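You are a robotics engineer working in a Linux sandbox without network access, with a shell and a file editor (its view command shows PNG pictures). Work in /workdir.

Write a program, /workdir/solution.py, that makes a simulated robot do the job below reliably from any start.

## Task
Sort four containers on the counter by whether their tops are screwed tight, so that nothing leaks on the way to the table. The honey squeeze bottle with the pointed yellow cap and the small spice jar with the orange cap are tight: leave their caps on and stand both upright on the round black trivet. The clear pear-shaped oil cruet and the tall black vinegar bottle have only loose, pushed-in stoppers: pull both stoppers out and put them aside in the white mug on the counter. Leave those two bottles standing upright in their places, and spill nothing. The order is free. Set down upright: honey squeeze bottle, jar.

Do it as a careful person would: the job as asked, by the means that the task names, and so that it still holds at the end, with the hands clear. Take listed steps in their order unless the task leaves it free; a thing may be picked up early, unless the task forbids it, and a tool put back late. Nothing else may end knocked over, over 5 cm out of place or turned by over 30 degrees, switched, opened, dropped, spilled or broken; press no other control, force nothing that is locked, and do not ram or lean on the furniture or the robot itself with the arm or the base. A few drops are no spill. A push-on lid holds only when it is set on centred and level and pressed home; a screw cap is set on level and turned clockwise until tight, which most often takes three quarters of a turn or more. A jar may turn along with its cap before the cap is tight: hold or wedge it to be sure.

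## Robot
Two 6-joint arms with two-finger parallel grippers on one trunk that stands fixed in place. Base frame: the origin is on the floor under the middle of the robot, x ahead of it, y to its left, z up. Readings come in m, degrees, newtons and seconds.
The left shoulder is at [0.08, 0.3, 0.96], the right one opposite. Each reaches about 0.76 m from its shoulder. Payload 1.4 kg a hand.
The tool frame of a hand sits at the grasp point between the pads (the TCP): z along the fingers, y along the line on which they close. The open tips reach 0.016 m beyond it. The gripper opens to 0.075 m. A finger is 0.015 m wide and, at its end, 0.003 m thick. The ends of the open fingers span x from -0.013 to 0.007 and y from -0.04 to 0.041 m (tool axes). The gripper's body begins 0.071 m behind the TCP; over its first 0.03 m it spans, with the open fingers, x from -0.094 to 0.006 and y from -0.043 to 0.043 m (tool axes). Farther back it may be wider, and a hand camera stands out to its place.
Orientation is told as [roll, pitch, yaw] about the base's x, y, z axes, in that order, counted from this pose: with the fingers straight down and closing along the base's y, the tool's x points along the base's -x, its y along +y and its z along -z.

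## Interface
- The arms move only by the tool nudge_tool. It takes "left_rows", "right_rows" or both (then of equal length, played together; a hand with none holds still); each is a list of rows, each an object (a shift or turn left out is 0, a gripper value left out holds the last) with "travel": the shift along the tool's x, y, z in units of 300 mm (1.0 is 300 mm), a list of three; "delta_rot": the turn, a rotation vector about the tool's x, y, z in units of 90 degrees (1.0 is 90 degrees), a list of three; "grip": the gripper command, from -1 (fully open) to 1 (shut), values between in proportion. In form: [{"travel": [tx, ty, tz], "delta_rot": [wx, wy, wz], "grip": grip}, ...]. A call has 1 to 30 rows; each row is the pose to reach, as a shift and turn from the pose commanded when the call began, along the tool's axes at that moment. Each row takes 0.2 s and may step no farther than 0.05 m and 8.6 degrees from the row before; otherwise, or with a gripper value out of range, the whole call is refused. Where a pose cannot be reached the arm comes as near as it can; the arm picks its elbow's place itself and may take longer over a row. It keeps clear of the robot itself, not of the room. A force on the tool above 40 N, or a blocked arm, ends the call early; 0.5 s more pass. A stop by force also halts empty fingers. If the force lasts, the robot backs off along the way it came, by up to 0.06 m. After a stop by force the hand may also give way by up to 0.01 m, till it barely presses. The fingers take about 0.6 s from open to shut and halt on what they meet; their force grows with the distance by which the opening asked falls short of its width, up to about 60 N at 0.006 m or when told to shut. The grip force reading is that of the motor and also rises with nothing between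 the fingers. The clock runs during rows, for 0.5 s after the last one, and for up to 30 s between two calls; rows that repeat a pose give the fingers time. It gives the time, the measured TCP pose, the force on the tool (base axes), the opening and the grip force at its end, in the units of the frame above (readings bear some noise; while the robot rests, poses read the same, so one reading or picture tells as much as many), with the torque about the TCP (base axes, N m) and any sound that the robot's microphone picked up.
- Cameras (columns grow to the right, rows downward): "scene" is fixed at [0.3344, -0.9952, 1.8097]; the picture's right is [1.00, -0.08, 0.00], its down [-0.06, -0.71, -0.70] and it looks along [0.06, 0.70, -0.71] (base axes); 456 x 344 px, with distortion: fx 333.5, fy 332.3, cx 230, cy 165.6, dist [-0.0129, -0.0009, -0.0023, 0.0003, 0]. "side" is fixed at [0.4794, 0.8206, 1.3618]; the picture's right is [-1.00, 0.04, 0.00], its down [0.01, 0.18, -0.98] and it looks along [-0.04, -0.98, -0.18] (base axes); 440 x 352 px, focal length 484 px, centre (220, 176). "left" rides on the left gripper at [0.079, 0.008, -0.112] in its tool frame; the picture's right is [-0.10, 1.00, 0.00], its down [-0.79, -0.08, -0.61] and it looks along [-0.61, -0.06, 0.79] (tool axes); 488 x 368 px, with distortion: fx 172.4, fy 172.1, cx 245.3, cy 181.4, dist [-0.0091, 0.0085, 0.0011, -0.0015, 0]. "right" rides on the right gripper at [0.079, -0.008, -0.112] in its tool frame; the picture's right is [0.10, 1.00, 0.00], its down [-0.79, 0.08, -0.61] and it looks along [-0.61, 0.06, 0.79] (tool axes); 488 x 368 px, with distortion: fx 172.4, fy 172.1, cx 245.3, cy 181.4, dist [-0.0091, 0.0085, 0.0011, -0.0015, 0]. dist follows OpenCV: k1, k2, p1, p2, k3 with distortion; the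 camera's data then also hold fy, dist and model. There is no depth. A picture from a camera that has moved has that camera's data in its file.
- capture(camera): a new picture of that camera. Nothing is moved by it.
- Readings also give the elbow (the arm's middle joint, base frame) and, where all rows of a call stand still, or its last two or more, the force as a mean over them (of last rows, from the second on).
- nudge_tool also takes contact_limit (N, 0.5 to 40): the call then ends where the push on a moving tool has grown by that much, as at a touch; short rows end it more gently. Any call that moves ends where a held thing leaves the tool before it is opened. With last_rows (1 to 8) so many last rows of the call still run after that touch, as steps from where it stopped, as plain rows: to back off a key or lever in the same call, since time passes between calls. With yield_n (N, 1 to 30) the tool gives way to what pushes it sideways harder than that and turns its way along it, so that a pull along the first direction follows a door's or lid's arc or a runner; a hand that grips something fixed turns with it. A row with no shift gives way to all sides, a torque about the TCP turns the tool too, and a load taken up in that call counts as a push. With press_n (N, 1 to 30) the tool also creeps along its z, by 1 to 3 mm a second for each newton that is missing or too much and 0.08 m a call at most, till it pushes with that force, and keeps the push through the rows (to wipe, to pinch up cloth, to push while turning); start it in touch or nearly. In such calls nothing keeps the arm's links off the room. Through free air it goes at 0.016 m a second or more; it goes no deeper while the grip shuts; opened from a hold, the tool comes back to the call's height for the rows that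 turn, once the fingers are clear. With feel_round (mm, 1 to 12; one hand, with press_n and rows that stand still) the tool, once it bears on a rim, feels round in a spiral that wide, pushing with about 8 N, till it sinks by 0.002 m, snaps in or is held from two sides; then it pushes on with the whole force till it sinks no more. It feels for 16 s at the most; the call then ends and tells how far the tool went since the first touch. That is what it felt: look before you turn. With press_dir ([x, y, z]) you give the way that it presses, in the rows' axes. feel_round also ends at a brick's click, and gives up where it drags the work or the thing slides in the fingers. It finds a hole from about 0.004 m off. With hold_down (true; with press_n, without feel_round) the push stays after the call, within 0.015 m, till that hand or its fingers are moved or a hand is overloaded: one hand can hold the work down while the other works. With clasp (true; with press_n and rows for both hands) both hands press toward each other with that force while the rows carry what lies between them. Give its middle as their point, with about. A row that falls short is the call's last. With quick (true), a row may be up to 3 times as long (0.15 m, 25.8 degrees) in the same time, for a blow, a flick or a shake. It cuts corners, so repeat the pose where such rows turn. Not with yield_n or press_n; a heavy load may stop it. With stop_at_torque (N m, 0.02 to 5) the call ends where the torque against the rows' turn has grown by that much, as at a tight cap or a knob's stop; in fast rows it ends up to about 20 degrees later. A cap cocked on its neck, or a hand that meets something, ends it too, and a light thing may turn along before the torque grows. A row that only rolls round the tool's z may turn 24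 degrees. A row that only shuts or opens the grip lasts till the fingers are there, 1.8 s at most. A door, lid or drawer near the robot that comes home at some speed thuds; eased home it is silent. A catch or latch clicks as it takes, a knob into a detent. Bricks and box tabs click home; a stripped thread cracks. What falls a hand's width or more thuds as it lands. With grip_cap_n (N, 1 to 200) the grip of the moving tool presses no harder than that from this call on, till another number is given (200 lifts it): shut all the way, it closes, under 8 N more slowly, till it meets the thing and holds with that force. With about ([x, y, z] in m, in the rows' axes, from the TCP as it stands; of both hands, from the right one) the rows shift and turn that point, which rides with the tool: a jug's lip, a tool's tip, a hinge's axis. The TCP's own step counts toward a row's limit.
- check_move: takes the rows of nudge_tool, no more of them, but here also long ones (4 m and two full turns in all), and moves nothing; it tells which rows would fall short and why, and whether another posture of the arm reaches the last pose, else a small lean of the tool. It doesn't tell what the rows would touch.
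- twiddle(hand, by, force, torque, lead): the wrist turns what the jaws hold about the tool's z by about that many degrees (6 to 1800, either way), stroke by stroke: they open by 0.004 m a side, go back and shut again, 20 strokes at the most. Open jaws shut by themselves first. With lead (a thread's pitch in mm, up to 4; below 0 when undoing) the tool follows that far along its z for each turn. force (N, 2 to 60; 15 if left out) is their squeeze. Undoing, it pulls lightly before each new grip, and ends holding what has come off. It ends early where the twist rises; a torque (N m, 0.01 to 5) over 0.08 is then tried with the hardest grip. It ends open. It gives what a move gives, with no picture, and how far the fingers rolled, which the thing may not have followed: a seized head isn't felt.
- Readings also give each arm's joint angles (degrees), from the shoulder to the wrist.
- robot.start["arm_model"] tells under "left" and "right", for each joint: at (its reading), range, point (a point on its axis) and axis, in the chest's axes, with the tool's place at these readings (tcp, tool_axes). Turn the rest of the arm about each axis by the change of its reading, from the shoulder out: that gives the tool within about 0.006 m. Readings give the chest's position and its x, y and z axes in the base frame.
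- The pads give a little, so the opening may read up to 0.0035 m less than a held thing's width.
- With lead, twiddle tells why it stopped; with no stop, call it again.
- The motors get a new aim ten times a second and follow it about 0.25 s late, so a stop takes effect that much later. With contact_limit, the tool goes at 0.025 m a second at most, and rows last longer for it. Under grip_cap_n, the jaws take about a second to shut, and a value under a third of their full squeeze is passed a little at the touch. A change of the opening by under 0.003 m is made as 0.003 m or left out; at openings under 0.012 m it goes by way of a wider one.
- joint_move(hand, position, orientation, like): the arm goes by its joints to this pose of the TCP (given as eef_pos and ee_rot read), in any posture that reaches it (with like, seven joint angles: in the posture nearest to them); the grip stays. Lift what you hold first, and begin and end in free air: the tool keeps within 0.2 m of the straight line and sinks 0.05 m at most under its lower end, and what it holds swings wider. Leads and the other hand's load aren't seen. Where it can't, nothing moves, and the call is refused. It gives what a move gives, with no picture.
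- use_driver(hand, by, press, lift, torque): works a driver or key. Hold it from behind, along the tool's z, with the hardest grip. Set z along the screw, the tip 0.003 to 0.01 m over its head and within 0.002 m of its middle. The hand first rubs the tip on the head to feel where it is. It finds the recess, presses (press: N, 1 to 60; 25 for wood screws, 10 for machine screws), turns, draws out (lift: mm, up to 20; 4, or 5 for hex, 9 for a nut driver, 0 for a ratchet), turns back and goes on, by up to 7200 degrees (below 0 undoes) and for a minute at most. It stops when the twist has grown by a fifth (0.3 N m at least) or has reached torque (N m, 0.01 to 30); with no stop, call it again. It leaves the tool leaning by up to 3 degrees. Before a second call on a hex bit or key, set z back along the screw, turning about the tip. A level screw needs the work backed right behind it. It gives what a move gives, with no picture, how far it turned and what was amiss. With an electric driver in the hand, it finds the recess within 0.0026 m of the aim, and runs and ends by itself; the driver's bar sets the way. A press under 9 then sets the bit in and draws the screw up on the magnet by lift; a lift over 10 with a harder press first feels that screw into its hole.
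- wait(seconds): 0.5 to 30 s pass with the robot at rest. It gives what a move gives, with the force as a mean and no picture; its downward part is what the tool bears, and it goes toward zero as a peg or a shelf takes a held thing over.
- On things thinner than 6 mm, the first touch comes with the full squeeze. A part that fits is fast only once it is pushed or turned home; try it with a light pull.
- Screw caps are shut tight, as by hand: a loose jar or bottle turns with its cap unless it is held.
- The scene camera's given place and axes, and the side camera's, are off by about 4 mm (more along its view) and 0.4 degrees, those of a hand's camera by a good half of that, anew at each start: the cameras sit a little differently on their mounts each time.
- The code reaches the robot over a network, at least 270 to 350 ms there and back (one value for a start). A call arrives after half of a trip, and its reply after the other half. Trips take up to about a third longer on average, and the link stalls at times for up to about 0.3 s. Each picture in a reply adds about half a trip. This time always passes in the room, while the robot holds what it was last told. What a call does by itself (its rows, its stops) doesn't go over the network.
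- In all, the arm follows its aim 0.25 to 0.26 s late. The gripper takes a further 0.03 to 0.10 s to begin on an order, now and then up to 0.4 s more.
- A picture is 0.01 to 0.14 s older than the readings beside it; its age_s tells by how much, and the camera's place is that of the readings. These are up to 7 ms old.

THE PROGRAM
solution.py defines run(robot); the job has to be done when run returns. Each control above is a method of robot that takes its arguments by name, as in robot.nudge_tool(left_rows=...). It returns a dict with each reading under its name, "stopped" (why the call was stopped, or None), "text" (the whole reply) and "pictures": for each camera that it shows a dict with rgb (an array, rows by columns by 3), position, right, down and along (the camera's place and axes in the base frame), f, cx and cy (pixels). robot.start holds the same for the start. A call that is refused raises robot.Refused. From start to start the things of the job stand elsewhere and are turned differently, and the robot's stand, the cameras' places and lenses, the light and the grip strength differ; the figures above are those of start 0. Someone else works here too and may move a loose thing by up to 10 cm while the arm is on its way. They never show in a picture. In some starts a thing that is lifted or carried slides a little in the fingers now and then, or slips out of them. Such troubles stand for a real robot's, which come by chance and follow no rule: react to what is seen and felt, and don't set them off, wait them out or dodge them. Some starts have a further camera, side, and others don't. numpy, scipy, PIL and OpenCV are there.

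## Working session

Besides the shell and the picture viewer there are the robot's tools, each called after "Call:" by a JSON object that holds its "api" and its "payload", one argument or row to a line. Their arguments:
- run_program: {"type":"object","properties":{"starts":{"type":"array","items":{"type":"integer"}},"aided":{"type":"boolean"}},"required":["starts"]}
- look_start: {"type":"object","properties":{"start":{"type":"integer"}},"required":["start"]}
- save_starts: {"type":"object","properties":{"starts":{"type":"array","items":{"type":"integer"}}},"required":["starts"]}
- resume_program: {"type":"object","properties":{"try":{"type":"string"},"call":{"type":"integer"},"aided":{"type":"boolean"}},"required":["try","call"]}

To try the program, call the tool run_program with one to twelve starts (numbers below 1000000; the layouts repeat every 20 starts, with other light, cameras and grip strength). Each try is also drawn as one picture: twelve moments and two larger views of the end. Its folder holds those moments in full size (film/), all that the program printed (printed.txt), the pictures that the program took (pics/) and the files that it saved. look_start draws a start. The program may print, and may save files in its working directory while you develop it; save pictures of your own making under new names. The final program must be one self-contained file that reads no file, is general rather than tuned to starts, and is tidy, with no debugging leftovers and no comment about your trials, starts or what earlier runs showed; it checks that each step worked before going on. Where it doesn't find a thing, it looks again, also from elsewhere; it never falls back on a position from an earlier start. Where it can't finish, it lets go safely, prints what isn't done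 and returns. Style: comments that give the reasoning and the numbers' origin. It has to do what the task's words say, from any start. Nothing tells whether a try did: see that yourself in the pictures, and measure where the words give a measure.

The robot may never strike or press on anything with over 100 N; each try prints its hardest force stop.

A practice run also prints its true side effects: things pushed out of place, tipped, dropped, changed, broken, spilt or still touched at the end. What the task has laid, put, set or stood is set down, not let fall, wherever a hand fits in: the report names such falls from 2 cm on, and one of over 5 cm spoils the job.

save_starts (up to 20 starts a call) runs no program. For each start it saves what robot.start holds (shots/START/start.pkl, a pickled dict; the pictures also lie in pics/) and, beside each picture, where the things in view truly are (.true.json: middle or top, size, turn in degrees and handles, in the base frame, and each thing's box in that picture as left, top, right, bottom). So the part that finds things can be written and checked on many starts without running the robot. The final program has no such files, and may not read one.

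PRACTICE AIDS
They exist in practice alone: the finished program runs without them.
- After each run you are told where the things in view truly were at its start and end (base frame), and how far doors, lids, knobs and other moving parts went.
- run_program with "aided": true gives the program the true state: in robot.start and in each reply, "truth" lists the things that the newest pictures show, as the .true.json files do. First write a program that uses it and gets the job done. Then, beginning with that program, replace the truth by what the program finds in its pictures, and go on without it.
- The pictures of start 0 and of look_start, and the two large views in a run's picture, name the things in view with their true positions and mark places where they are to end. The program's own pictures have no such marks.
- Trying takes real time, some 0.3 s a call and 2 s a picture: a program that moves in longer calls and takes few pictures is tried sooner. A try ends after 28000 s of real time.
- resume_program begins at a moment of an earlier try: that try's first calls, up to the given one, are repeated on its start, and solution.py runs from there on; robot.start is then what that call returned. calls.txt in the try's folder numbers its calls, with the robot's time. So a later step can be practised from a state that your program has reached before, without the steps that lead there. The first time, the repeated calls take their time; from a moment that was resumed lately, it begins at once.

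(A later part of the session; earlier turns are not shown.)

```bash
cd /workdir; mkdir -p dev; cat > dev/tab.py <<'E'
import pickle,json,numpy as np,glob
names=['honey bottle','turmeric jar','olive oil cruet','balsamic vinegar bottle','white mug','trivet']
alln=set()
for s in range(20):
    d=pickle.load(open(f'shots/{s}/start.pkl','rb'))
    T={}
    for f in glob.glob(f'shots/{s}/pics/*.true.json'):
        for t in json.load(open(f))['things']:
            alln.add(t['name'])
            if 'centre' in t: T[t['name']]=t
    print(s, list(d['pictures']), 'L',d['left_eef_pos'],'R',d['right_eef_pos'], 'chest',d['chest position'])
    print('    scene',d['pictures']['scene']['position'],d['pictures']['scene']['along'],d['pictures']['scene']['f'],d['pictures']['scene']['rgb'].shape, d['pictures']['left']['f'], d['pictures']['left']['rgb'].shape)
    if 'side' in d['pictures']: print('    side',d['pictures']['side']['position'],d['pictures']['side']['along'],d['pictures']['side']['f'])
    for n in T:
        if 'size' in T[n] and 'grate' not in n: print('      ',n.ljust(32),T[n]['centre'],T[n]['size'],T[n]['yaw'],T[n]['foot_top_z'])
print(alln)
E
python3 dev/tab.py
```

```text
0 ['scene', 'right', 'left', 'side'] L [0.306, 0.2984, 1.0333] R [0.2376, -0.4625, 1.0339] chest [0.0, -0.0001, 0.9601]
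    scene [ 0.3344 -0.9952  1.8097] [ 0.0556  0.7023 -0.7097] 333.5 (344, 456, 3) 172.4 (368, 488, 3)
    side [0.4794 0.8206 1.3618] [-0.0426 -0.9836 -0.1752] 483.6
       honey bottle                     [0.563, -0.388, 0.997] [0.05, 0.05, 0.134] 94.0 [0.93, 1.064]
       turmeric jar                     [0.539, -0.254, 0.98] [0.043, 0.043, 0.1] 28.0 [0.93, 1.03]
       olive oil cruet                  [0.571, 0.113, 1.047] [0.078, 0.075, 0.235] -157.0 [0.93, 1.165]
       olive oil cruet stopper          [0.571, 0.113, 1.184] [0.026, 0.026, 0.061] -157.0 [1.154, 1.215]
       white mug                        [0.402, -0.361, 0.981] [0.113, 0.079, 0.102] 15.0 [0.93, 1.032]
       balsamic vinegar bottle          [0.557, -0.175, 1.062] [0.051, 0.051, 0.265] -144.0 [0.93, 1.195]
       balsamic vinegar bottle stopper  [0.557, -0.175, 1.21] [0.028, 0.028, 0.055] -144.0 [1.182, 1.237]
       trivet                           [0.483, -0.575, 0.939] [0.18, 0.18, 0.018] -148.0 [0.93, 0.948]
       honey bottle cap                 [0.563, -0.388, 1.075] [0.027, 0.027, 0.048] 94.0 [1.051, 1.099]
       turmeric jar cap                 [0.539, -0.254, 1.024] [0.039, 0.039, 0.018] 28.0 [1.015, 1.033]
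1 ['scene', 'right', 'left', 'side'] L [0.306, 0.3023, 0.8849] R [0.3068, -0.2996, 0.8846] chest [-0.0001, -0.0, 0.9601]
    scene [ 0.3999 -0.6986  1.725 ] [ 0.0704  0.7728 -0.6308] 324.2 (344, 456, 3) 172.4 (368, 488, 3)
    side [0.3094 1.3064 1.5457] [ 0.1218 -0.9486 -0.2921] 483.6
       honey bottle                     [0.665, -0.062, 0.997] [0.05, 0.05, 0.134] -48.0 [0.93, 1.064]
       turmeric jar                     [0.694, 0.075, 0.98] [0.043, 0.043, 0.1] 172.0 [0.93, 1.03]
       olive oil cruet                  [0.508, 0.402, 1.047] [0.078, 0.075, 0.235] 126.0 [0.93, 1.165]
       olive oil cruet stopper          [0.508, 0.402, 1.184] [0.026, 0.026, 0.061] 126.0 [1.154, 1.215]
       white mug                        [0.505, 0.067, 0.981] [0.113, 0.079, 0.102] 152.0 [0.93, 1.032]
       balsamic vinegar bottle          [0.569, 0.212, 1.062] [0.051, 0.051, 0.265] -41.0 [0.93, 1.195]
       balsamic vinegar bottle stopper  [0.569, 0.212, 1.21] [0.028, 0.028, 0.055] -41.0 [1.182, 1.237]
       trivet                           [0.57, -0.233, 0.939] [0.18, 0.18, 0.018] 111.0 [0.93, 0.948]
2 ['scene', 'right', 'left', 'side'] L [0.307, 0.2979, 0.8845] R [0.3057, -0.2985, 0.8842] chest [0.0, 0.0001, 0.96]
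    scene [ 0.303  -0.5321  1.8956] [ 0.2107  0.6831 -0.6993] 427.0 (344, 456, 3) 172.4 (368, 488, 3)
    side [ 0.4166 -0.8695  1.3365] [ 0.0881  0.9802 -0.1775] 475.8
       honey bottle                     [0.709, 0.114, 0.997] [0.05, 0.05, 0.134] -63.0 [0.93, 1.064]
       turmeric jar                     [0.694, 0.193, 0.98] [0.043, 0.043, 0.1] 9.0 [0.93, 1.03]
       olive oil cruet                  [0.605, 0.422, 1.047] [0.078, 0.075, 0.235] -13.0 [0.93, 1.165]
       olive oil cruet stopper          [0.605, 0.422, 1.184] [0.026, 0.026, 0.061] -13.0 [1.154, 1.215]
       white mug                        [0.532, 0.138, 0.981] [0.113, 0.079, 0.102] -139.0 [0.93, 1.032]
       balsamic vinegar bottle          [0.663, 0.265, 1.062] [0.051, 0.051, 0.265] -164.0 [0.93, 1.195]
       balsamic vinegar bottle stopper  [0.663, 0.265, 1.21] [0.028, 0.028, 0.055] -164.0 [1.182, 1.237]
       trivet                           [0.617, -0.051, 0.939] [0.18, 0.18, 0.018] -97.0 [0.93, 0.948]
       turmeric jar cap                 [0.694, 0.193, 1.024] [0.039, 0.039, 0.018] 9.0 [1.015, 1.033]
       kitchen scale                    [0.63, -0.6, 0.939] [0.17, 0.22, 0.018] -90.0 [0.93, 0.948]
3 ['scene', 'right', 'left', 'side'] L [0.3031, 0.3001, 1.0331] R [0.2381, -0.4647, 1.0351] chest [0.0001, 0.0, 0.96]
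    scene [0.2244 0.6258 1.8223] [ 0.2013 -0.6782 -0.7068] 451.9 (344, 456, 3) 172.4 (368, 488, 3)
    side [0.7603 0.7618 1.4312] [-0.3623 -0.8802 -0.3067] 381.2
       honey bottle                     [0.576, -0.267, 0.997] [0.05, 0.05, 0.134] -127.0 [0.93, 1.064]
       turmeric jar                     [0.572, -0.153, 0.98] [0.043, 0.043, 0.1] -160.0 [0.93, 1.03]
       olive oil cruet                  [0.567, 0.273, 1.047] [0.078, 0.075, 0.235] -106.0 [0.93, 1.165]
       olive oil cruet stopper          [0.567, 0.273, 1.184] [0.026, 0.026, 0.061] -106.0 [1.154, 1.215]
       white mug                        [0.417, -0.203, 0.981] [0.113, 0.079, 0.102] -111.0 [0.93, 1.032]
       balsamic vinegar bottle          [0.52, 0.049, 1.062] [0.051, 0.051, 0.265] -95.0 [0.93, 1.195]
       balsamic vinegar bottle stopper  [0.52, 0.049, 1.21] [0.028, 0.028, 0.055] -95.0 [1.182, 1.237]
       trivet                           [0.476, -0.467, 0.939] [0.18, 0.18, 0.018] 95.0 [0.93, 0.948]
       honey bottle cap                 [0.576, -0.267, 1.075] [0.027, 0.027, 0.048] -127.0 [1.051, 1.099]
       turmeric jar cap                 [0.572, -0.153, 1.024] [0.039, 0.039, 0.018] -160.0 [1.015, 1.033]
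4 ['scene', 'right', 'left', 'side'] L [0.3062, 0.3023, 1.0335] R [0.237, -0.4634, 1.0349] chest [0.0, -0.0, 0.9599]
    scene [ 0.4384 -0.9749  1.7821] [-0.0531  0.7282 -0.6833] 310.7 (344, 456, 3) 172.4 (368, 488, 3)
    side [0.4195 0.7917 1.5415] [-0.0364 -0.922  -0.3854] 452.7
       honey bottle                     [0.554, -0.299, 0.997] [0.05, 0.05, 0.134] -177.0 [0.93, 1.064]
       turmeric jar                     [0.594, -0.07, 0.98] [0.043, 0.043, 0.1] 69.0 [0.93, 1.03]
       olive oil cruet                  [0.423, 0.167, 1.047] [0.078, 0.075, 0.235] -47.0 [0.93, 1.165]
       olive oil cruet stopper          [0.423, 0.167, 1.184] [0.026, 0.026, 0.061] -47.0 [1.154, 1.215]
       white mug                        [0.411, -0.169, 0.981] [0.113, 0.079, 0.102] -86.0 [0.93, 1.032]
       balsamic vinegar bottle          [0.45, -0.043, 1.062] [0.051, 0.051, 0.265] -78.0 [0.93, 1.195]
       balsamic vinegar bottle stopper  [0.45, -0.043, 1.21] [0.028, 0.028, 0.055] -78.0 [1.182, 1.237]
       trivet                           [0.489, -0.529, 0.939] [0.18, 0.18, 0.018] -150.0 [0.93, 0.948]
       honey bottle cap                 [0.554, -0.299, 1.075] [0.027, 0.027, 0.048] -177.0 [1.051, 1.099]
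5 ['scene', 'right', 'left', 'side'] L [0.306, 0.2991, 1.0333] R [0.2379, -0.4614, 1.0345] chest [-0.0001, 0.0003, 0.9601]
    scene [ 0.2904 -0.6157  1.9227] [ 0.0983  0.6007 -0.7934] 335.4 (344, 456, 3) 172.4 (368, 488, 3)
    side [ 0.609  -0.9422  1.3813] [-0.1878  0.9365 -0.2961] 359.3
       honey bottle                     [0.618, -0.085, 0.997] [0.05, 0.05, 0.134] -96.0 [0.93, 1.064]
       turmeric jar                     [0.573, 0.068, 0.98] [0.043, 0.043, 0.1] -2.0 [0.93, 1.03]
       olive oil cruet                  [0.58, 0.278, 1.047] [0.078, 0.075, 0.235] -90.0 [0.93, 1.165]
       olive oil cruet stopper          [0.58, 0.278, 1.184] [0.026, 0.026, 0.061] -90.0 [1.154, 1.215]
       white mug                        [0.458, -0.058, 0.981] [0.113, 0.079, 0.102] 24.0 [0.93, 1.032]
       balsamic vinegar bottle          [0.436, 0.161, 1.062] [0.051, 0.051, 0.265] -4.0 [0.93, 1.195]
       balsamic vinegar bottle stopper  [0.436, 0.161, 1.21] [0.028, 0.028, 0.055] -4.0 [1.182, 1.237]
       trivet                           [0.49, -0.309, 0.939] [0.18, 0.18, 0.018] -40.0 [0.93, 0.948]
       turmeric jar cap                 [0.573, 0.068, 1.024] [0.039, 0.039, 0.018] -2.0 [1.015, 1.033]
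6 ['scene', 'right', 'left', 'side'] L [0.2996, 0.2454, 0.8846] R [0.3051, -0.2979, 0.8843] chest [-0.0003, -0.0001, 0.9601]
    scene [ 0.0059 -0.7682  1.725 ] [ 0.4698  0.6548 -0.592 ] 375.7 (344, 456, 3) 172.4 (368, 488, 3)
    side [0.5326 0.7364 1.5534] [-0.1381 -0.9038 -0.4049] 465.8
       honey bottle                     [0.636, -0.261, 0.997] [0.05, 0.05, 0.134] -6.0 [0.93, 1.064]
       turmeric jar                     [0.66, -0.15, 0.98] [0.043, 0.043, 0.1] -54.0 [0.93, 1.03]
       olive oil cruet                  [0.486, 0.115, 1.047] [0.078, 0.075, 0.235] 53.0 [0.93, 1.165]
       olive oil cruet stopper          [0.486, 0.115, 1.184] [0.026, 0.026, 0.061] 53.0 [1.154, 1.215]
       white mug                        [0.506, -0.172, 0.981] [0.113, 0.079, 0.102] -84.0 [0.93, 1.032]
       balsamic vinegar bottle          [0.477, 0.007, 1.062] [0.051, 0.051, 0.265] 97.0 [0.93, 1.195]
       balsamic vinegar bottle stopper  [0.477, 0.007, 1.21] [0.028, 0.028, 0.055] 97.0 [1.182, 1.237]
       trivet                           [0.504, -0.444, 0.939] [0.18, 0.18, 0.018] 14.0 [0.93, 0.948]
       honey bottle cap                 [0.636, -0.261, 1.075] [0.027, 0.027, 0.048] -6.0 [1.051, 1.099]
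       turmeric jar cap                 [0.66, -0.15, 1.024] [0.039, 0.039, 0.018] -54.0 [1.015, 1.033]
       glass butter dish                [0.735, -0.41, 0.936] [0.158, 0.092, 0.012] -96.0 [0.93, 0.942]
7 ['scene', 'right', 'left', 'side'] L [0.3068, 0.3026, 0.8849] R [0.3063, -0.3026, 0.8845] chest [0.0001, -0.0, 0.9599]
    scene [ 0.2723 -0.7452  1.8371] [ 0.1948  0.673  -0.7136] 331.9 (344, 456, 3) 172.4 (368, 488, 3)
    side [0.16   0.7768 1.4571] [ 0.294  -0.8623 -0.4124] 305.2
       honey bottle                     [0.587, -0.128, 0.997] [0.05, 0.05, 0.134] 15.0 [0.93, 1.064]
       turmeric jar                     [0.665, 0.017, 0.98] [0.043, 0.043, 0.1] 174.0 [0.93, 1.03]
       olive oil cruet                  [0.529, 0.259, 1.047] [0.078, 0.075, 0.235] 86.0 [0.93, 1.165]
       olive oil cruet stopper          [0.529, 0.259, 1.184] [0.026, 0.026, 0.061] 86.0 [1.154, 1.215]
       white mug                        [0.474, -0.162, 0.981] [0.113, 0.079, 0.102] -129.0 [0.93, 1.032]
       balsamic vinegar bottle          [0.576, 0.086, 1.062] [0.051, 0.051, 0.265] -99.0 [0.93, 1.195]
       balsamic vinegar bottle stopper  [0.576, 0.086, 1.21] [0.028, 0.028, 0.055] -99.0 [1.182, 1.237]
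       trivet                           [0.531, -0.386, 0.939] [0.18, 0.18, 0.018] 49.0 [0.93, 0.948]
       honey bottle cap                 [0.587, -0.128, 1.075] [0.027, 0.027, 0.048] 15.0 [1.051, 1.099]
       glass butter dish                [0.735, -0.31, 0.936] [0.158, 0.092, 0.012] -96.0 [0.93, 0.942]
       butter                           [0.735, -0.307, 0.95] [0.062, 0.032, 0.03] -96.0 [0.935, 0.965]
8 ['scene', 'right', 'left', 'side'] L [0.3074, 0.3021, 0.8851] R [0.3061, -0.3006, 0.8842] chest [0.0, 0.0001, 0.96]
    scene [ 0.3606 -0.6988  1.8953] [ 0.1526  0.6208 -0.7689] 347.9 (344, 456, 3) 172.4 (368, 488, 3)
    side [ 0.2583 -1.3275  1.4858] [ 0.2133  0.9406 -0.2641] 483.6
       honey bottle                     [0.688, -0.176, 0.997] [0.05, 0.05, 0.134] 37.0 [0.93, 1.064]
       turmeric jar                     [0.585, -0.192, 0.98] [0.043, 0.043, 0.1] 64.0 [0.93, 1.03]
       olive oil cruet                  [0.654, 0.228, 1.047] [0.078, 0.075, 0.235] 166.0 [0.93, 1.165]
       olive oil cruet stopper          [0.654, 0.228, 1.184] [0.026, 0.026, 0.061] 166.0 [1.154, 1.215]
       white mug                        [0.547, 0.022, 0.981] [0.113, 0.079, 0.102] 4.0 [0.93, 1.032]
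       balsamic vinegar bottle          [0.647, 0.046, 1.062] [0.051, 0.051, 0.265] 98.0 [0.93, 1.195]
       balsamic vinegar bottle stopper  [0.647, 0.046, 1.21] [0.028, 0.028, 0.055] 98.0 [1.182, 1.237]
       trivet                           [0.572, -0.368, 0.939] [0.18, 0.18, 0.018] -60.0 [0.93, 0.948]
       turmeric jar cap                 [0.585, -0.192, 1.024] [0.039, 0.039, 0.018] 64.0 [1.015, 1.033]
       honey bottle cap                 [0.688, -0.176, 1.075] [0.027, 0.027, 0.048] 37.0 [1.051, 1.099]
9 ['scene', 'right', 'left', 'side'] L [0.3077, 0.3027, 0.8843] R [0.3058, -0.2987, 0.8842] chest [0.0, 0.0001, 0.9601]
    scene [-0.2394  0.8986  1.7963] [ 0.5582 -0.6287 -0.5415] 473.2 (344, 456, 3) 172.4 (368, 488, 3)
    side [ 0.2906 -0.8601  1.3232] [ 0.2475  0.9471 -0.2043] 413.5
       honey bottle                     [0.696, 0.013, 0.997] [0.05, 0.05, 0.134] -124.0 [0.93, 1.064]
       turmeric jar                     [0.716, 0.085, 0.98] [0.043, 0.043, 0.1] -176.0 [0.93, 1.03]
       olive oil cruet                  [0.631, 0.342, 1.047] [0.078, 0.075, 0.235] 44.0 [0.93, 1.165]
       olive oil cruet stopper          [0.631, 0.342, 1.184] [0.026, 0.026, 0.061] 44.0 [1.154, 1.215]
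       white mug                        [0.547, 0.089, 0.981] [0.113, 0.079, 0.102] 25.0 [0.93, 1.032]
       balsamic vinegar bottle          [0.627, 0.224, 1.062] [0.051, 0.051, 0.265] 24.0 [0.93, 1.195]
       balsamic vinegar bottle stopper  [0.627, 0.224, 1.21] [0.028, 0.028, 0.055] 24.0 [1.182, 1.237]
       trivet                           [0.536, -0.215, 0.939] [0.18, 0.18, 0.018] -78.0 [0.93, 0.948]
10 ['scene', 'right', 'left', 'side'] L [0.2992, 0.2462, 0.8854] R [0.3082, -0.3003, 0.885] chest [0.0001, -0.0001, 0.96]
    scene [ 0.4396 -0.9099  1.7909] [ 0.027   0.7136 -0.7   ] 333.6 (344, 456, 3) 172.4 (368, 488, 3)
    side [ 0.6086 -1.4557  1.3947] [-0.0995  0.9738 -0.2044] 483.6
       honey bottle                     [0.591, -0.337, 0.997] [0.05, 0.05, 0.134] 156.0 [0.93, 1.064]
       turmeric jar                     [0.666, -0.295, 0.98] [0.043, 0.043, 0.1] -58.0 [0.93, 1.03]
       olive oil cruet                  [0.504, 0.117, 1.047] [0.078, 0.075, 0.235] 5.0 [0.93, 1.165]
       olive oil cruet stopper          [0.504, 0.117, 1.184] [0.026, 0.026, 0.061] 5.0 [1.154, 1.215]
       white mug                        [0.481, -0.268, 0.981] [0.113, 0.079, 0.102] -11.0 [0.93, 1.032]
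       balsamic vinegar bottle          [0.572, -0.093, 1.062] [0.051, 0.051, 0.265] -110.0 [0.93, 1.195]
       balsamic vinegar bottle stopper  [0.572, -0.093, 1.21] [0.028, 0.028, 0.055] -110.0 [1.182, 1.237]
       trivet                           [0.506, -0.492, 0.939] [0.18, 0.18, 0.018] -4.0 [0.93, 0.948]
       honey bottle cap                 [0.591, -0.337, 1.075] [0.027, 0.027, 0.048] 156.0 [1.051, 1.099]
       turmeric jar cap                 [0.666, -0.295, 1.024] [0.039, 0.039, 0.018] -58.0 [1.015, 1.033]
11 ['scene', 'right', 'left', 'side'] L [0.3973, 0.3026, 0.8982] R [0.398, -0.2999, 0.8842] chest [-0.0002, -0.0001, 0.9598]
    scene [0.1205 0.3929 1.9213] [ 0.4524 -0.3705 -0.8112] 418.8 (344, 456, 3) 172.4 (368, 488, 3)
    side [0.6406 0.9227 1.3732] [-0.1435 -0.9636 -0.2257] 406.9
       honey bottle                     [0.762, -0.136, 0.997] [0.05, 0.05, 0.134] 15.0 [0.93, 1.064]
       turmeric jar                     [0.749, -0.043, 0.98] [0.043, 0.043, 0.1] -154.0 [0.93, 1.03]
       olive oil cruet                  [0.623, 0.355, 1.047] [0.078, 0.075, 0.235] -41.0 [0.93, 1.165]
       olive oil cruet stopper          [0.623, 0.355, 1.184] [0.026, 0.026, 0.061] -41.0 [1.154, 1.215]
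       white mug                        [0.567, -0.105, 0.981] [0.113, 0.079, 0.102] -139.0 [0.93, 1.032]
       balsamic vinegar bottle          [0.666, 0.063, 1.062] [0.051, 0.051, 0.265] -74.0 [0.93, 1.195]
       balsamic vinegar bottle stopper  [0.666, 0.063, 1.21] [0.028, 0.028, 0.055] -74.0 [1.182, 1.237]
       trivet                           [0.651, -0.329, 0.939] [0.18, 0.18, 0.018] -77.0 [0.93, 0.948]
       glass butter dish                [0.835, -0.31, 0.936] [0.158, 0.092, 0.012] -96.0 [0.93, 0.942]
       honey bottle cap                 [0.762, -0.136, 1.075] [0.027, 0.027, 0.048] 15.0 [1.051, 1.099]
       butter                           [0.835, -0.307, 0.95] [0.062, 0.032, 0.03] -96.0 [0.935, 0.965]
       butter dish cover                [0.835, -0.31, 0.961] [0.13, 0.07, 0.053] -96.0 [0.935, 0.988]
12 ['scene', 'right', 'left', 'side'] L [0.2983, 0.2446, 0.8847] R [0.3063, -0.2979, 0.8845] chest [-0.0001, 0.0001, 0.96]
    scene [ 0.4117 -0.9159  1.6634] [ 0.0302  0.8031 -0.595 ] 299.6 (344, 456, 3) 172.4 (368, 488, 3)
    side [0.4116 0.8062 1.3578] [ 0.1149 -0.9739 -0.1956] 406.5
       honey bottle                     [0.609, -0.261, 0.997] [0.05, 0.05, 0.134] 113.0 [0.93, 1.064]
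       turmeric jar                     [0.594, -0.185, 0.98] [0.043, 0.043, 0.1] 20.0 [0.93, 1.03]
       olive oil cruet                  [0.625, 0.249, 1.047] [0.078, 0.075, 0.235] 142.0 [0.93, 1.165]
       olive oil cruet stopper          [0.625, 0.249, 1.184] [0.026, 0.026, 0.061] 142.0 [1.154, 1.215]
       white mug                        [0.488, -0.219, 0.981] [0.113, 0.079, 0.102] 59.0 [0.93, 1.032]
       balsamic vinegar bottle          [0.573, 0.056, 1.062] [0.051, 0.051, 0.265] -99.0 [0.93, 1.195]
       balsamic vinegar bottle stopper  [0.573, 0.056, 1.21] [0.028, 0.028, 0.055] -99.0 [1.182, 1.237]
       trivet                           [0.525, -0.464, 0.939] [0.18, 0.18, 0.018] 84.0 [0.93, 0.948]
       turmeric jar cap                 [0.594, -0.185, 1.024] [0.039, 0.039, 0.018] 20.0 [1.015, 1.033]
       honey bottle cap                 [0.609, -0.261, 1.075] [0.027, 0.027, 0.048] 113.0 [1.051, 1.099]
       glass butter dish                [0.735, -0.41, 0.936] [0.158, 0.092, 0.012] -96.0 [0.93, 0.942]
       butter                           [0.735, -0.407, 0.95] [0.062, 0.032, 0.03] -96.0 [0.935, 0.965]
13 ['scene', 'right', 'left', 'side'] L [0.3039, 0.3011, 0.8873] R [0.3072, -0.3003, 0.8844] chest [-0.0001, -0.0, 0.9599]
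    scene [ 0.6196 -0.9408  1.9793] [-0.0926  0.7468 -0.6585] 416.5 (344, 456, 3) 172.4 (368, 488, 3)
    side [ 0.2344 -0.8374  1.3465] [ 0.3076  0.9012 -0.3051] 328.0
       honey bottle                     [0.613, 0.087, 0.997] [0.05, 0.05, 0.134] -9.0 [0.93, 1.064]
       turmeric jar                     [0.649, 0.22, 0.98] [0.043, 0.043, 0.1] 69.0 [0.93, 1.03]
       olive oil cruet                  [0.5, 0.369, 1.047] [0.078, 0.075, 0.235] -89.0 [0.93, 1.165]
       olive oil cruet stopper          [0.5, 0.369, 1.184] [0.026, 0.026, 0.061] -89.0 [1.154, 1.215]
       white mug                        [0.504, 0.225, 0.981] [0.113, 0.079, 0.102] -25.0 [0.93, 1.032]
       balsamic vinegar bottle          [0.667, 0.298, 1.062] [0.051, 0.051, 0.265] -179.0 [0.93, 1.195]
       balsamic vinegar bottle stopper  [0.667, 0.298, 1.21] [0.028, 0.028, 0.055] -179.0 [1.182, 1.237]
       trivet                           [0.566, -0.245, 0.939] [0.18, 0.18, 0.018] 23.0 [0.93, 0.948]
       turmeric jar cap                 [0.649, 0.22, 1.024] [0.039, 0.039, 0.018] 69.0 [1.015, 1.033]
       honey bottle cap                 [0.613, 0.087, 1.075] [0.027, 0.027, 0.048] -9.0 [1.051, 1.099]
14 ['scene', 'right', 'left', 'side'] L [0.3076, 0.3006, 0.8841] R [0.2987, -0.2441, 0.8743] chest [-0.0001, 0.0, 0.9598]
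    scene [ 0.1029 -0.4283  1.859 ] [ 0.4414  0.4588 -0.7711] 364.6 (344, 456, 3) 172.4 (368, 488, 3)
    side [0.5284 1.2034 1.5914] [-0.0602 -0.9348 -0.3501] 483.6
       honey bottle                     [0.623, -0.296, 0.997] [0.05, 0.05, 0.134] -25.0 [0.93, 1.064]
       turmeric jar                     [0.628, 0.003, 0.98] [0.043, 0.043, 0.1] 158.0 [0.93, 1.03]
       olive oil cruet                  [0.581, 0.357, 1.047] [0.078, 0.075, 0.235] -54.0 [0.93, 1.165]
       olive oil cruet stopper          [0.581, 0.357, 1.184] [0.026, 0.026, 0.061] -54.0 [1.154, 1.215]
       white mug                        [0.477, -0.008, 0.981] [0.113, 0.079, 0.102] 41.0 [0.93, 1.032]
       balsamic vinegar bottle          [0.539, 0.114, 1.062] [0.051, 0.051, 0.265] -62.0 [0.93, 1.195]
       balsamic vinegar bottle stopper  [0.539, 0.114, 1.21] [0.028, 0.028, 0.055] -62.0 [1.182, 1.237]
       trivet                           [0.483, -0.284, 0.939] [0.18, 0.18, 0.018] -3.0 [0.93, 0.948]
       honey bottle cap                 [0.623, -0.296, 1.075] [0.027, 0.027, 0.048] -25.0 [1.051, 1.099]
       turmeric jar cap                 [0.628, 0.003, 1.024] [0.039, 0.039, 0.018] 158.0 [1.015, 1.033]
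       glass butter dish                [0.735, -0.31, 0.936] [0.158, 0.092, 0.012] -96.0 [0.93, 0.942]
       butter                           [0.735, -0.307, 0.95] [0.062, 0.032, 0.03] -96.0 [0.935, 0.965]
15 ['scene', 'right', 'left', 'side'] L [0.3064, 0.3028, 0.8857] R [0.3079, -0.2984, 0.885] chest [-0.0, -0.0001, 0.96]
    scene [0.0985 0.732  2.1282] [ 0.2697 -0.5366 -0.7996] 473.2 (344, 456, 3) 172.4 (368, 488, 3)
    side [0.0151 0.6886 1.5059] [ 0.4878 -0.741  -0.4614] 305.7
       honey bottle                     [0.602, -0.14, 0.997] [0.05, 0.05, 0.134] 31.0 [0.93, 1.064]
       turmeric jar                     [0.69, -0.12, 0.98] [0.043, 0.043, 0.1] -164.0 [0.93, 1.03]
       olive oil cruet                  [0.62, 0.138, 1.047] [0.078, 0.075, 0.235] 110.0 [0.93, 1.165]
       olive oil cruet stopper          [0.62, 0.138, 1.184] [0.026, 0.026, 0.061] 110.0 [1.154, 1.215]
       white mug                        [0.51, -0.015, 0.981] [0.113, 0.079, 0.102] 134.0 [0.93, 1.032]
       balsamic vinegar bottle          [0.641, 0.023, 1.062] [0.051, 0.051, 0.265] 84.0 [0.93, 1.195]
       balsamic vinegar bottle stopper  [0.641, 0.023, 1.21] [0.028, 0.028, 0.055] 84.0 [1.182, 1.237]
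       trivet                           [0.586, -0.403, 0.939] [0.18, 0.18, 0.018] -74.0 [0.93, 0.948]
       honey bottle cap                 [0.602, -0.14, 1.075] [0.027, 0.027, 0.048] 31.0 [1.051, 1.099]
       turmeric jar cap                 [0.69, -0.12, 1.024] [0.039, 0.039, 0.018] -164.0 [1.015, 1.033]
16 ['scene', 'right', 'left', 'side'] L [0.3062, 0.3, 0.8847] R [0.3058, -0.3029, 0.8839] chest [0.0002, 0.0001, 0.9601]
    scene [ 0.5828 -0.6721  1.8909] [-0.1261  0.5656 -0.815 ] 304.5 (344, 456, 3) 172.4 (368, 488, 3)
    side [ 0.671  -0.9701  1.3499] [-0.2211  0.9323 -0.2864] 335.3
       honey bottle                     [0.646, -0.168, 0.997] [0.05, 0.05, 0.134] -74.0 [0.93, 1.064]
       turmeric jar                     [0.598, -0.057, 0.98] [0.043, 0.043, 0.1] -179.0 [0.93, 1.03]
       olive oil cruet                  [0.591, 0.313, 1.047] [0.078, 0.075, 0.235] 61.0 [0.93, 1.165]
       olive oil cruet stopper          [0.591, 0.313, 1.184] [0.026, 0.026, 0.061] 61.0 [1.154, 1.215]
       white mug                        [0.53, -0.168, 0.981] [0.113, 0.079, 0.102] -64.0 [0.93, 1.032]
       balsamic vinegar bottle          [0.522, 0.072, 1.062] [0.051, 0.051, 0.265] 54.0 [0.93, 1.195]
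       balsamic vinegar bottle stopper  [0.522, 0.072, 1.21] [0.028, 0.028, 0.055] 54.0 [1.182, 1.237]
       trivet                           [0.561, -0.4, 0.939] [0.18, 0.18, 0.018] -164.0 [0.93, 0.948]
       turmeric jar cap                 [0.598, -0.057, 1.024] [0.039, 0.039, 0.018] -179.0 [1.015, 1.033]
       honey bottle cap                 [0.646, -0.168, 1.075] [0.027, 0.027, 0.048] -74.0 [1.051, 1.099]
17 ['scene', 'right', 'left', 'side'] L [0.3993, 0.3014, 0.8856] R [0.3974, -0.3026, 0.8844] chest [0.0001, -0.0001, 0.9601]
    scene [ 0.4288 -0.7464  1.6986] [ 0.1396  0.7819 -0.6076] 327.4 (344, 456, 3) 172.4 (368, 488, 3)
    side [0.9301 0.7967 1.3278] [-0.4604 -0.8754 -0.1471] 408.6
       honey bottle                     [0.738, -0.075, 0.997] [0.05, 0.05, 0.134] -155.0 [0.93, 1.064]
       turmeric jar                     [0.757, 0.02, 0.98] [0.043, 0.043, 0.1] 70.0 [0.93, 1.03]
       olive oil cruet                  [0.636, 0.28, 1.047] [0.078, 0.075, 0.235] 145.0 [0.93, 1.165]
       olive oil cruet stopper          [0.636, 0.28, 1.184] [0.026, 0.026, 0.061] 145.0 [1.154, 1.215]
       white mug                        [0.605, -0.119, 0.981] [0.113, 0.079, 0.102] -19.0 [0.93, 1.032]
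       balsamic vinegar bottle          [0.583, 0.16, 1.062] [0.051, 0.051, 0.265] 121.0 [0.93, 1.195]
       balsamic vinegar bottle stopper  [0.583, 0.16, 1.21] [0.028, 0.028, 0.055] 121.0 [1.182, 1.237]
       trivet                           [0.664, -0.3, 0.939] [0.18, 0.18, 0.018] 96.0 [0.93, 0.948]
       glass butter dish                [0.835, -0.31, 0.936] [0.158, 0.092, 0.012] -96.0 [0.93, 0.942]
       butter                           [0.835, -0.307, 0.95] [0.062, 0.032, 0.03] -96.0 [0.935, 0.965]
       butter dish cover                [0.835, -0.31, 0.961] [0.13, 0.07, 0.053] -96.0 [0.935, 0.988]
18 ['scene', 'right', 'left', 'side'] L [0.306, 0.3023, 0.8852] R [0.308, -0.2981, 0.8846] chest [-0.0002, 0.0, 0.9603]
    scene [ 0.7261 -0.6878  1.6965] [-0.2555  0.7214 -0.6437] 294.1 (344, 456, 3) 172.4 (368, 488, 3)
    side [0.6781 1.2448 1.5238] [-0.1713 -0.9425 -0.2869] 483.6
       honey bottle                     [0.649, 0.009, 0.997] [0.05, 0.05, 0.134] 18.0 [0.93, 1.064]
       turmeric jar                     [0.616, 0.131, 0.98] [0.043, 0.043, 0.1] 118.0 [0.93, 1.03]
       olive oil cruet                  [0.575, 0.374, 1.047] [0.078, 0.075, 0.235] 33.0 [0.93, 1.165]
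       olive oil cruet stopper          [0.575, 0.374, 1.184] [0.026, 0.026, 0.061] 33.0 [1.154, 1.215]
       white mug                        [0.504, 0.054, 0.981] [0.113, 0.079, 0.102] 42.0 [0.93, 1.032]
       balsamic vinegar bottle          [0.586, 0.205, 1.062] [0.051, 0.051, 0.265] -108.0 [0.93, 1.195]
       balsamic vinegar bottle stopper  [0.586, 0.205, 1.21] [0.028, 0.028, 0.055] -108.0 [1.182, 1.237]
       trivet                           [0.561, -0.291, 0.939] [0.18, 0.18, 0.018] 95.0 [0.93, 0.948]
       turmeric jar cap                 [0.616, 0.131, 1.024] [0.039, 0.039, 0.018] 118.0 [1.015, 1.033]
19 ['scene', 'right', 'left', 'side'] L [0.3, 0.2458, 0.8852] R [0.3062, -0.2976, 0.8845] chest [0.0, -0.0, 0.96]
    scene [0.3733 0.6348 1.7224] [ 0.0976 -0.7738 -0.6259] 425.2 (344, 456, 3) 172.4 (368, 488, 3)
    side [-0.1178  1.341   1.7933] [ 0.3546 -0.8344 -0.422 ] 483.6
       honey bottle                     [0.65, -0.271, 0.997] [0.05, 0.05, 0.134] 164.0 [0.93, 1.064]
       turmeric jar                     [0.575, -0.177, 0.98] [0.043, 0.043, 0.1] -133.0 [0.93, 1.03]
       olive oil cruet                  [0.625, 0.2, 1.047] [0.078, 0.075, 0.235] -136.0 [0.93, 1.165]
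       olive oil cruet stopper          [0.625, 0.2, 1.184] [0.026, 0.026, 0.061] -136.0 [1.154, 1.215]
       white mug                        [0.453, -0.144, 0.981] [0.113, 0.079, 0.102] 91.0 [0.93, 1.032]
       balsamic vinegar bottle          [0.603, -0.025, 1.062] [0.051, 0.051, 0.265] -44.0 [0.93, 1.195]
       balsamic vinegar bottle stopper  [0.603, -0.025, 1.21] [0.028, 0.028, 0.055] -44.0 [1.182, 1.237]
       turmeric jar cap                 [0.575, -0.177, 1.024] [0.039, 0.039, 0.018] -133.0 [1.015, 1.033]
       trivet                           [0.557, -0.515, 0.939] [0.18, 0.18, 0.018] -89.0 [0.93, 0.948]
       honey bottle cap                 [0.65, -0.271, 1.075] [0.027, 0.027, 0.048] 164.0 [1.051, 1.099]
{'rear middle burner knob', 'balsamic vinegar bottle', 'honey bottle cap', 'kitchen scale', 'left toaster cancel button', 'turmeric jar cap', 'far right drawer', 'turmeric jar', 'right burner grate', 'olive oil cruet stopper', 'honey bottle', 'front right burner knob', 'right top drawer', 'rear right burner knob', 'butter', 'left browning dial', 'glass butter dish', 'butter dish cover', 'balsamic vinegar bottle stopper', 'olive oil cruet', 'white mug', 'trivet'}
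```

```bash
cd /workdir; cat > dev/mont.py <<'E'
import pickle,numpy as np,sys
from PIL import Image, ImageDraw
def mont(ims,cols,path,scale=1,labels=None):
    h=max(i.shape[0] for i in ims); w=max(i.shape[1] for i in ims)
    rows=(len(ims)+cols-1)//cols
    M=Image.new('RGB',(int(w*scale)*cols,int(h*scale)*rows))
    for k,i in enumerate(ims):
        im=Image.fromarray(i).resize((int(i.shape[1]*scale),int(i.shape[0]*scale)),Image.BICUBIC)
        if labels: ImageDraw.Draw(im).text((3,3),str(labels[k]),fill=(255,255,0))
        M.paste(im,(int(w*scale)*(k%cols),int(h*scale)*(k//cols)))
    M.save(path)
if __name__=='__main__':
    D=[pickle.load(open(f'shots/{s}/start.pkl','rb')) for s in range(20)]
    for cam in ['scene','side','left','right']:
        for h in (0,1):
            ss=range(h*10,h*10+10)
            mont([D[s]['pictures'][cam]['rgb'] for s in ss],4,f'dev/m_{cam}{h}.png',1,list(ss))
E
python3 dev/mont.py
```

```text
(no output)
```

View /workdir/dev/m_scene0.png

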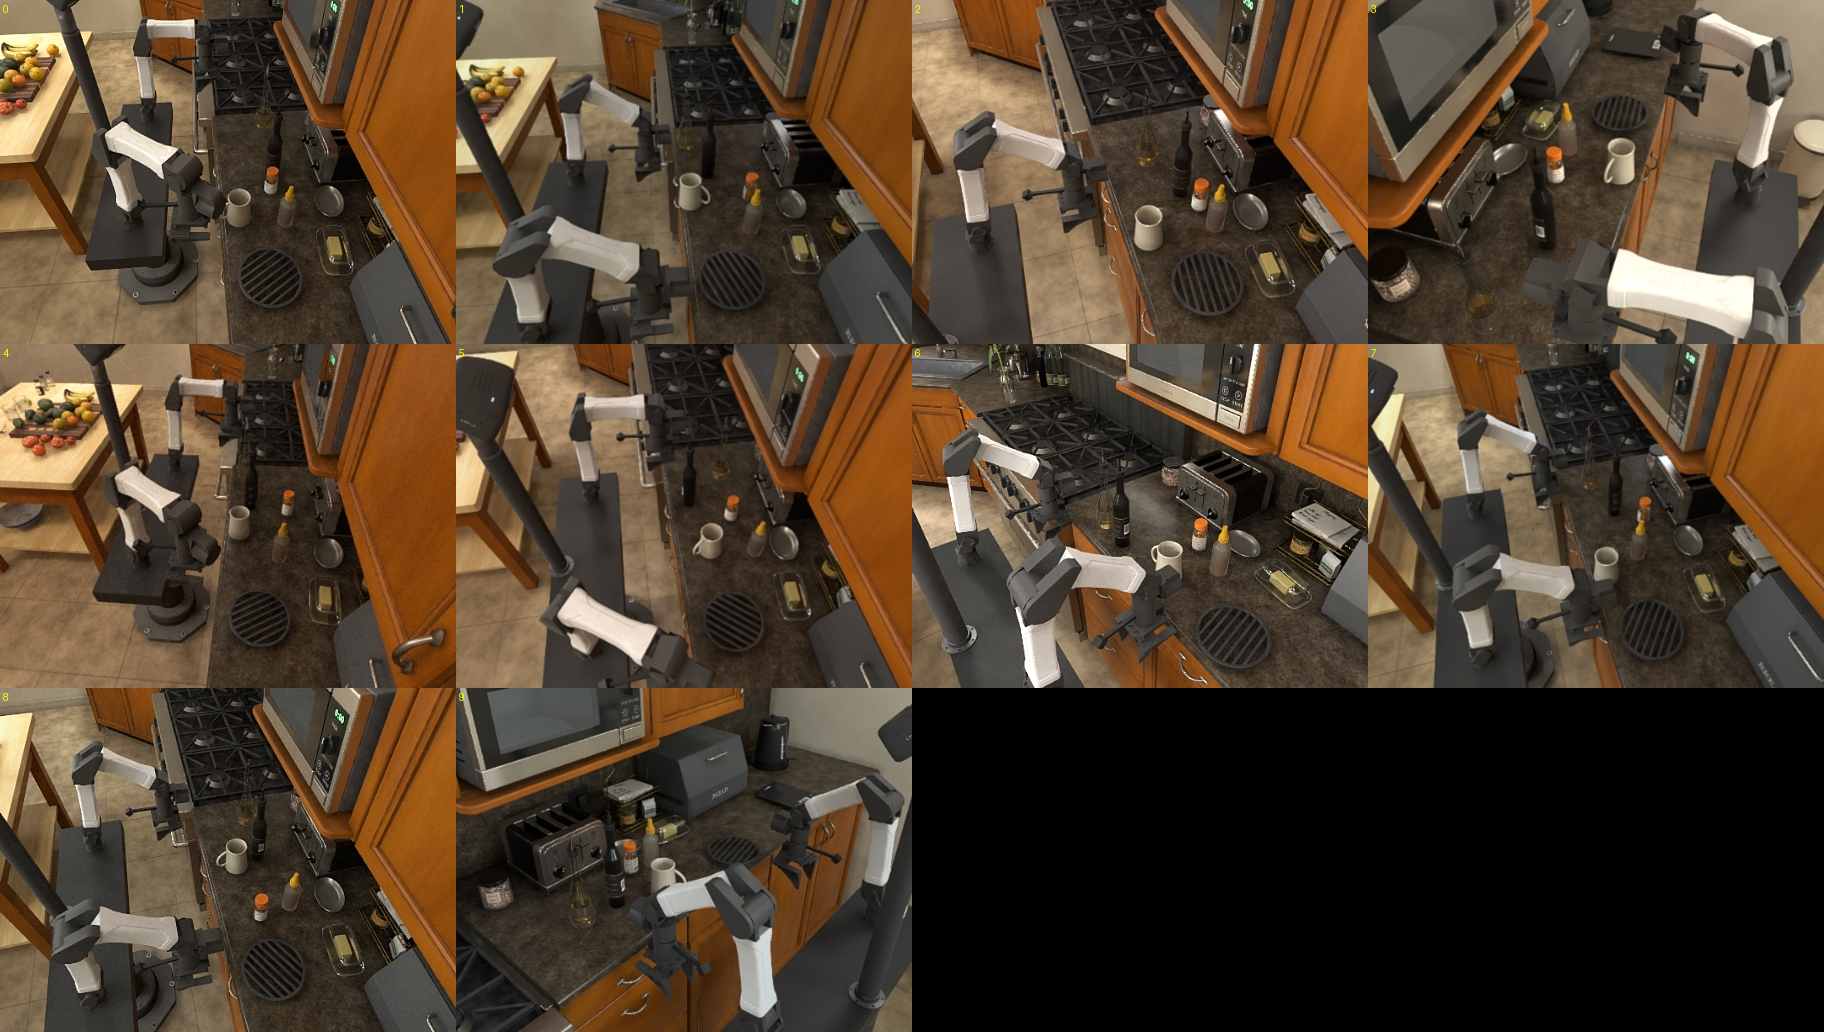

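View /workdir/dev/m_scene1.png

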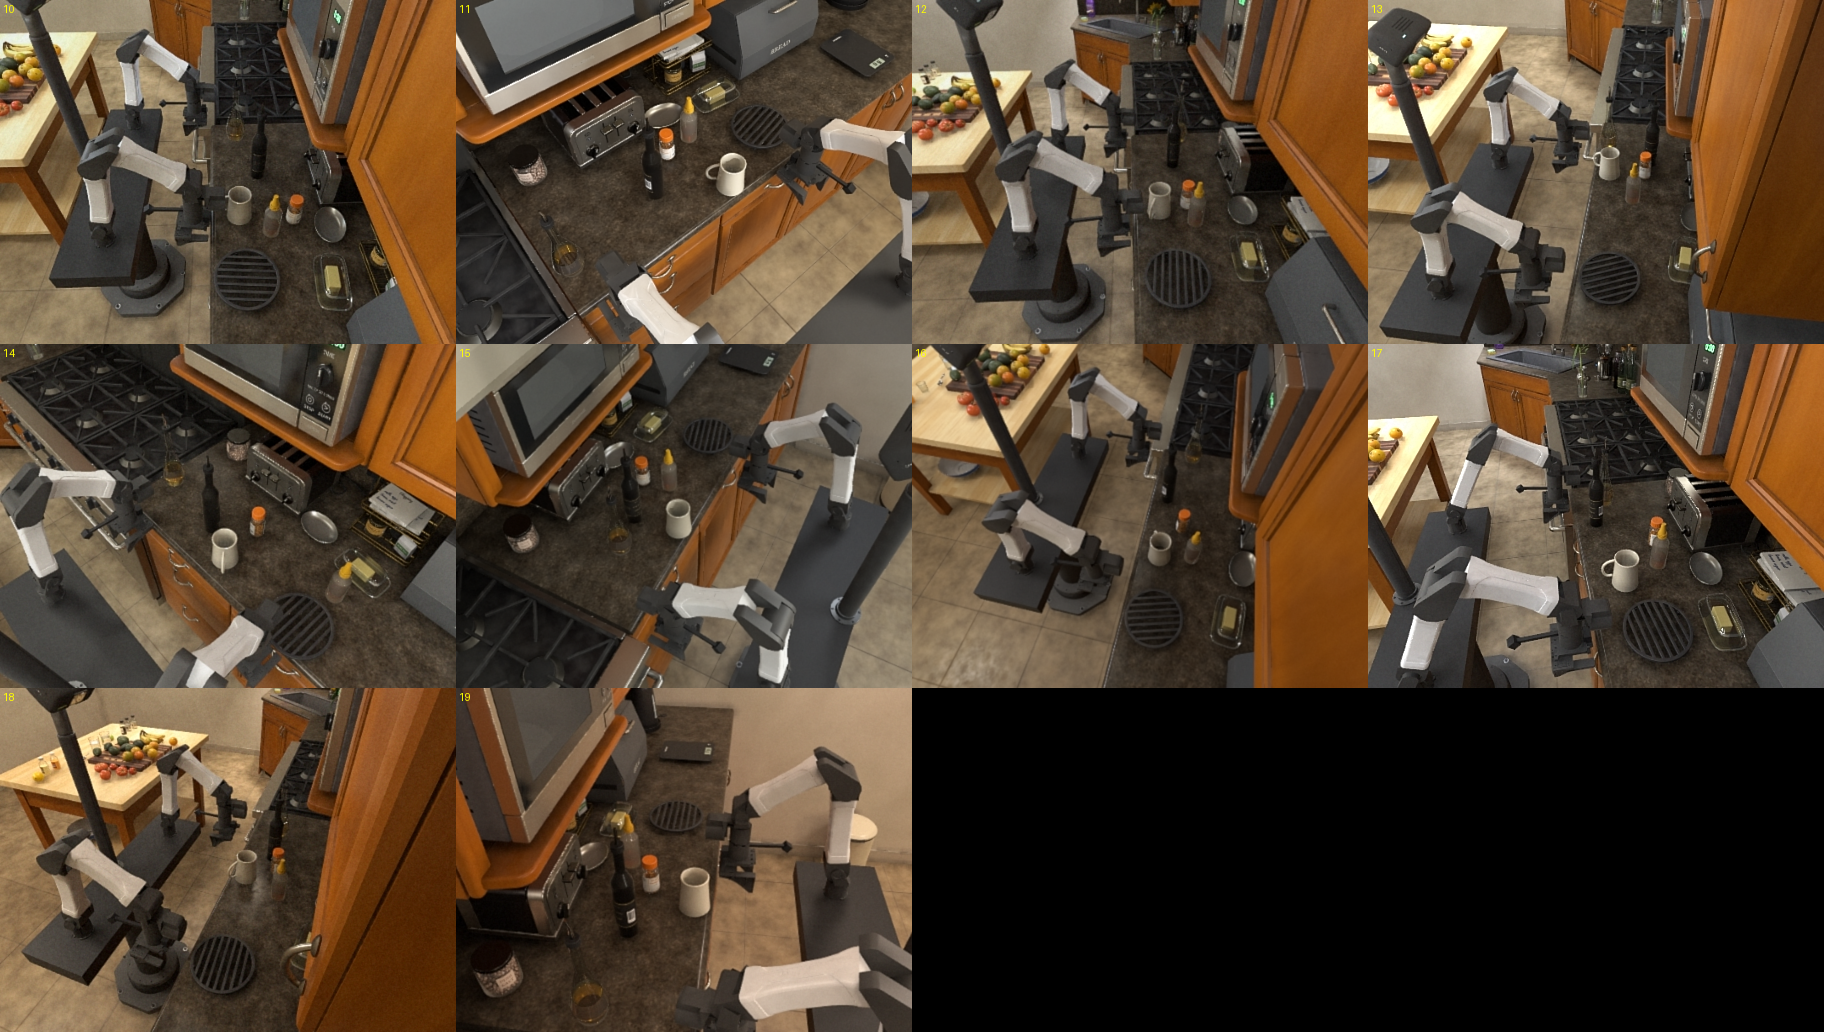

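View /workdir/dev/m_side0.png

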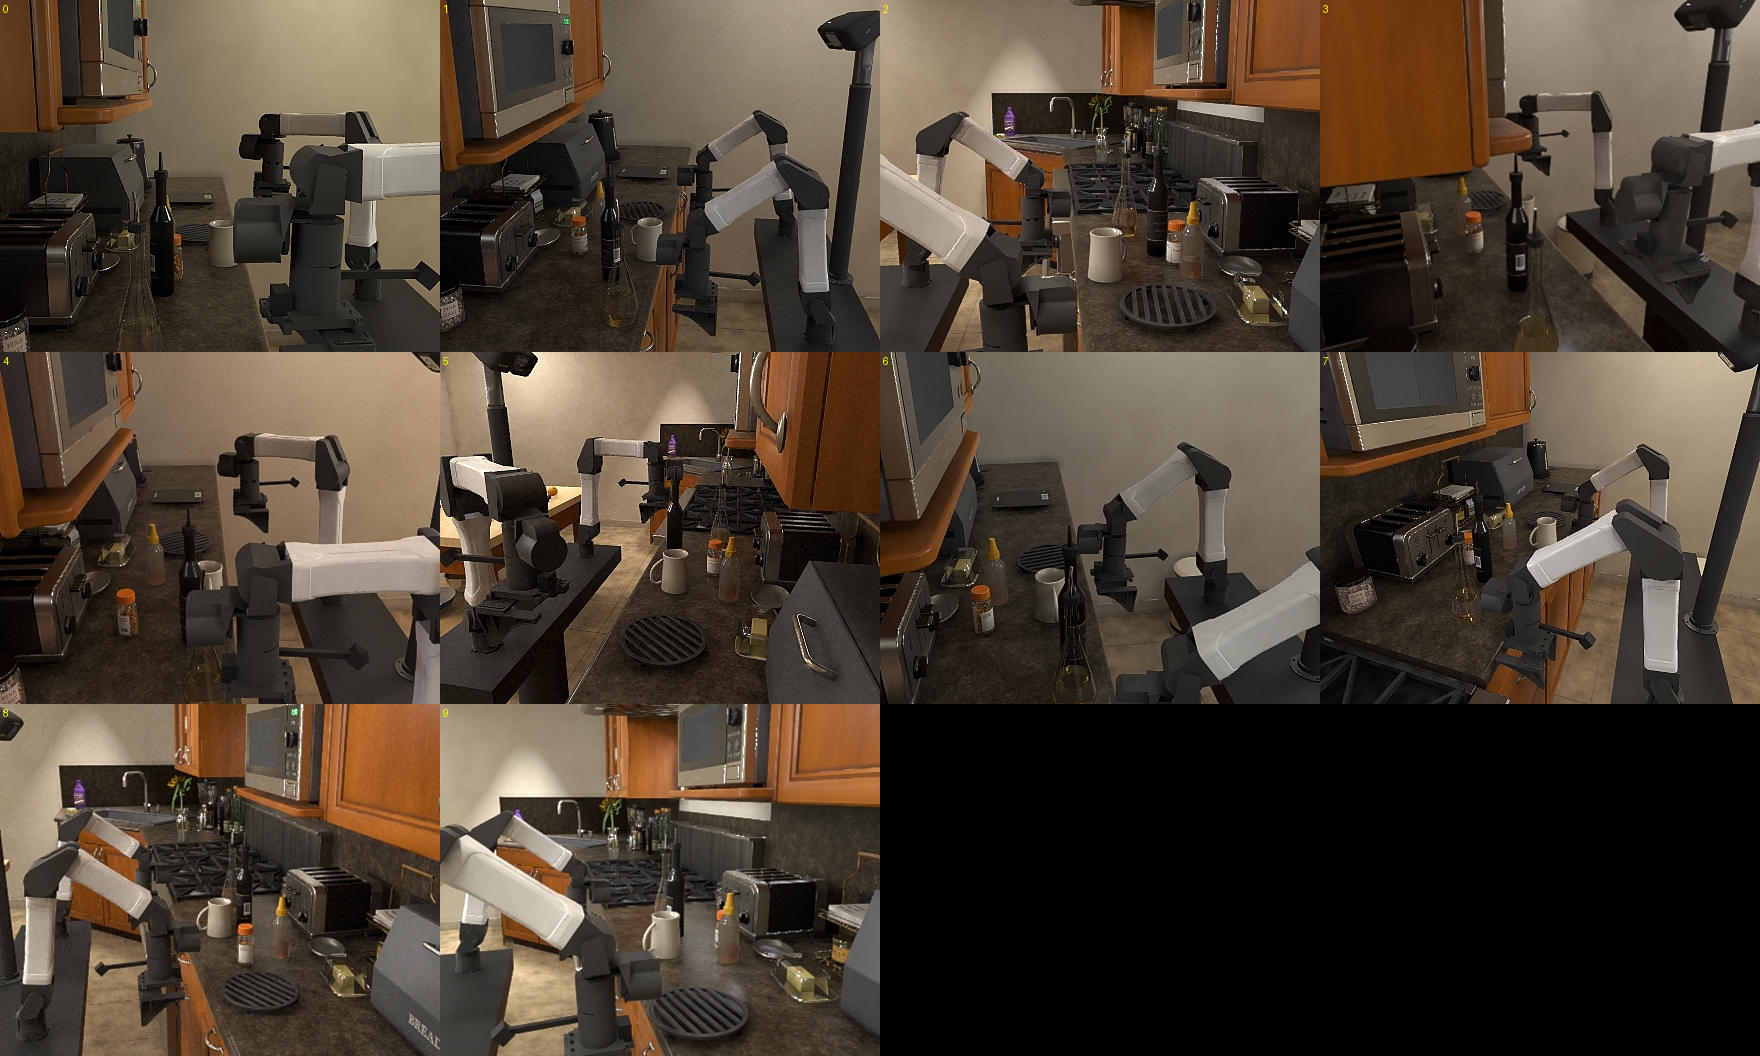

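```bash
cd /workdir; cat > dev/zoom.py <<'E'
import pickle,numpy as np,json
from PIL import Image
def g(a,gam=0.6): return (255*(a/255.)**gam).astype(np.uint8)
d=pickle.load(open('shots/2/start.pkl','rb'))
a=d['pictures']['side']['rgb'][130:340,170:400]
d=pickle.load(open('shots/0/start.pkl','rb'))
b=d['pictures']['side']['rgb'][142:352,100:440]
M=np.concatenate([g(a),g(b)],1)
Image.fromarray(M).resize((M.shape[1]*3,M.shape[0]*3),Image.BICUBIC).save('dev/z.png')
E
python3 dev/zoom.py
```

```text
(no output)
```

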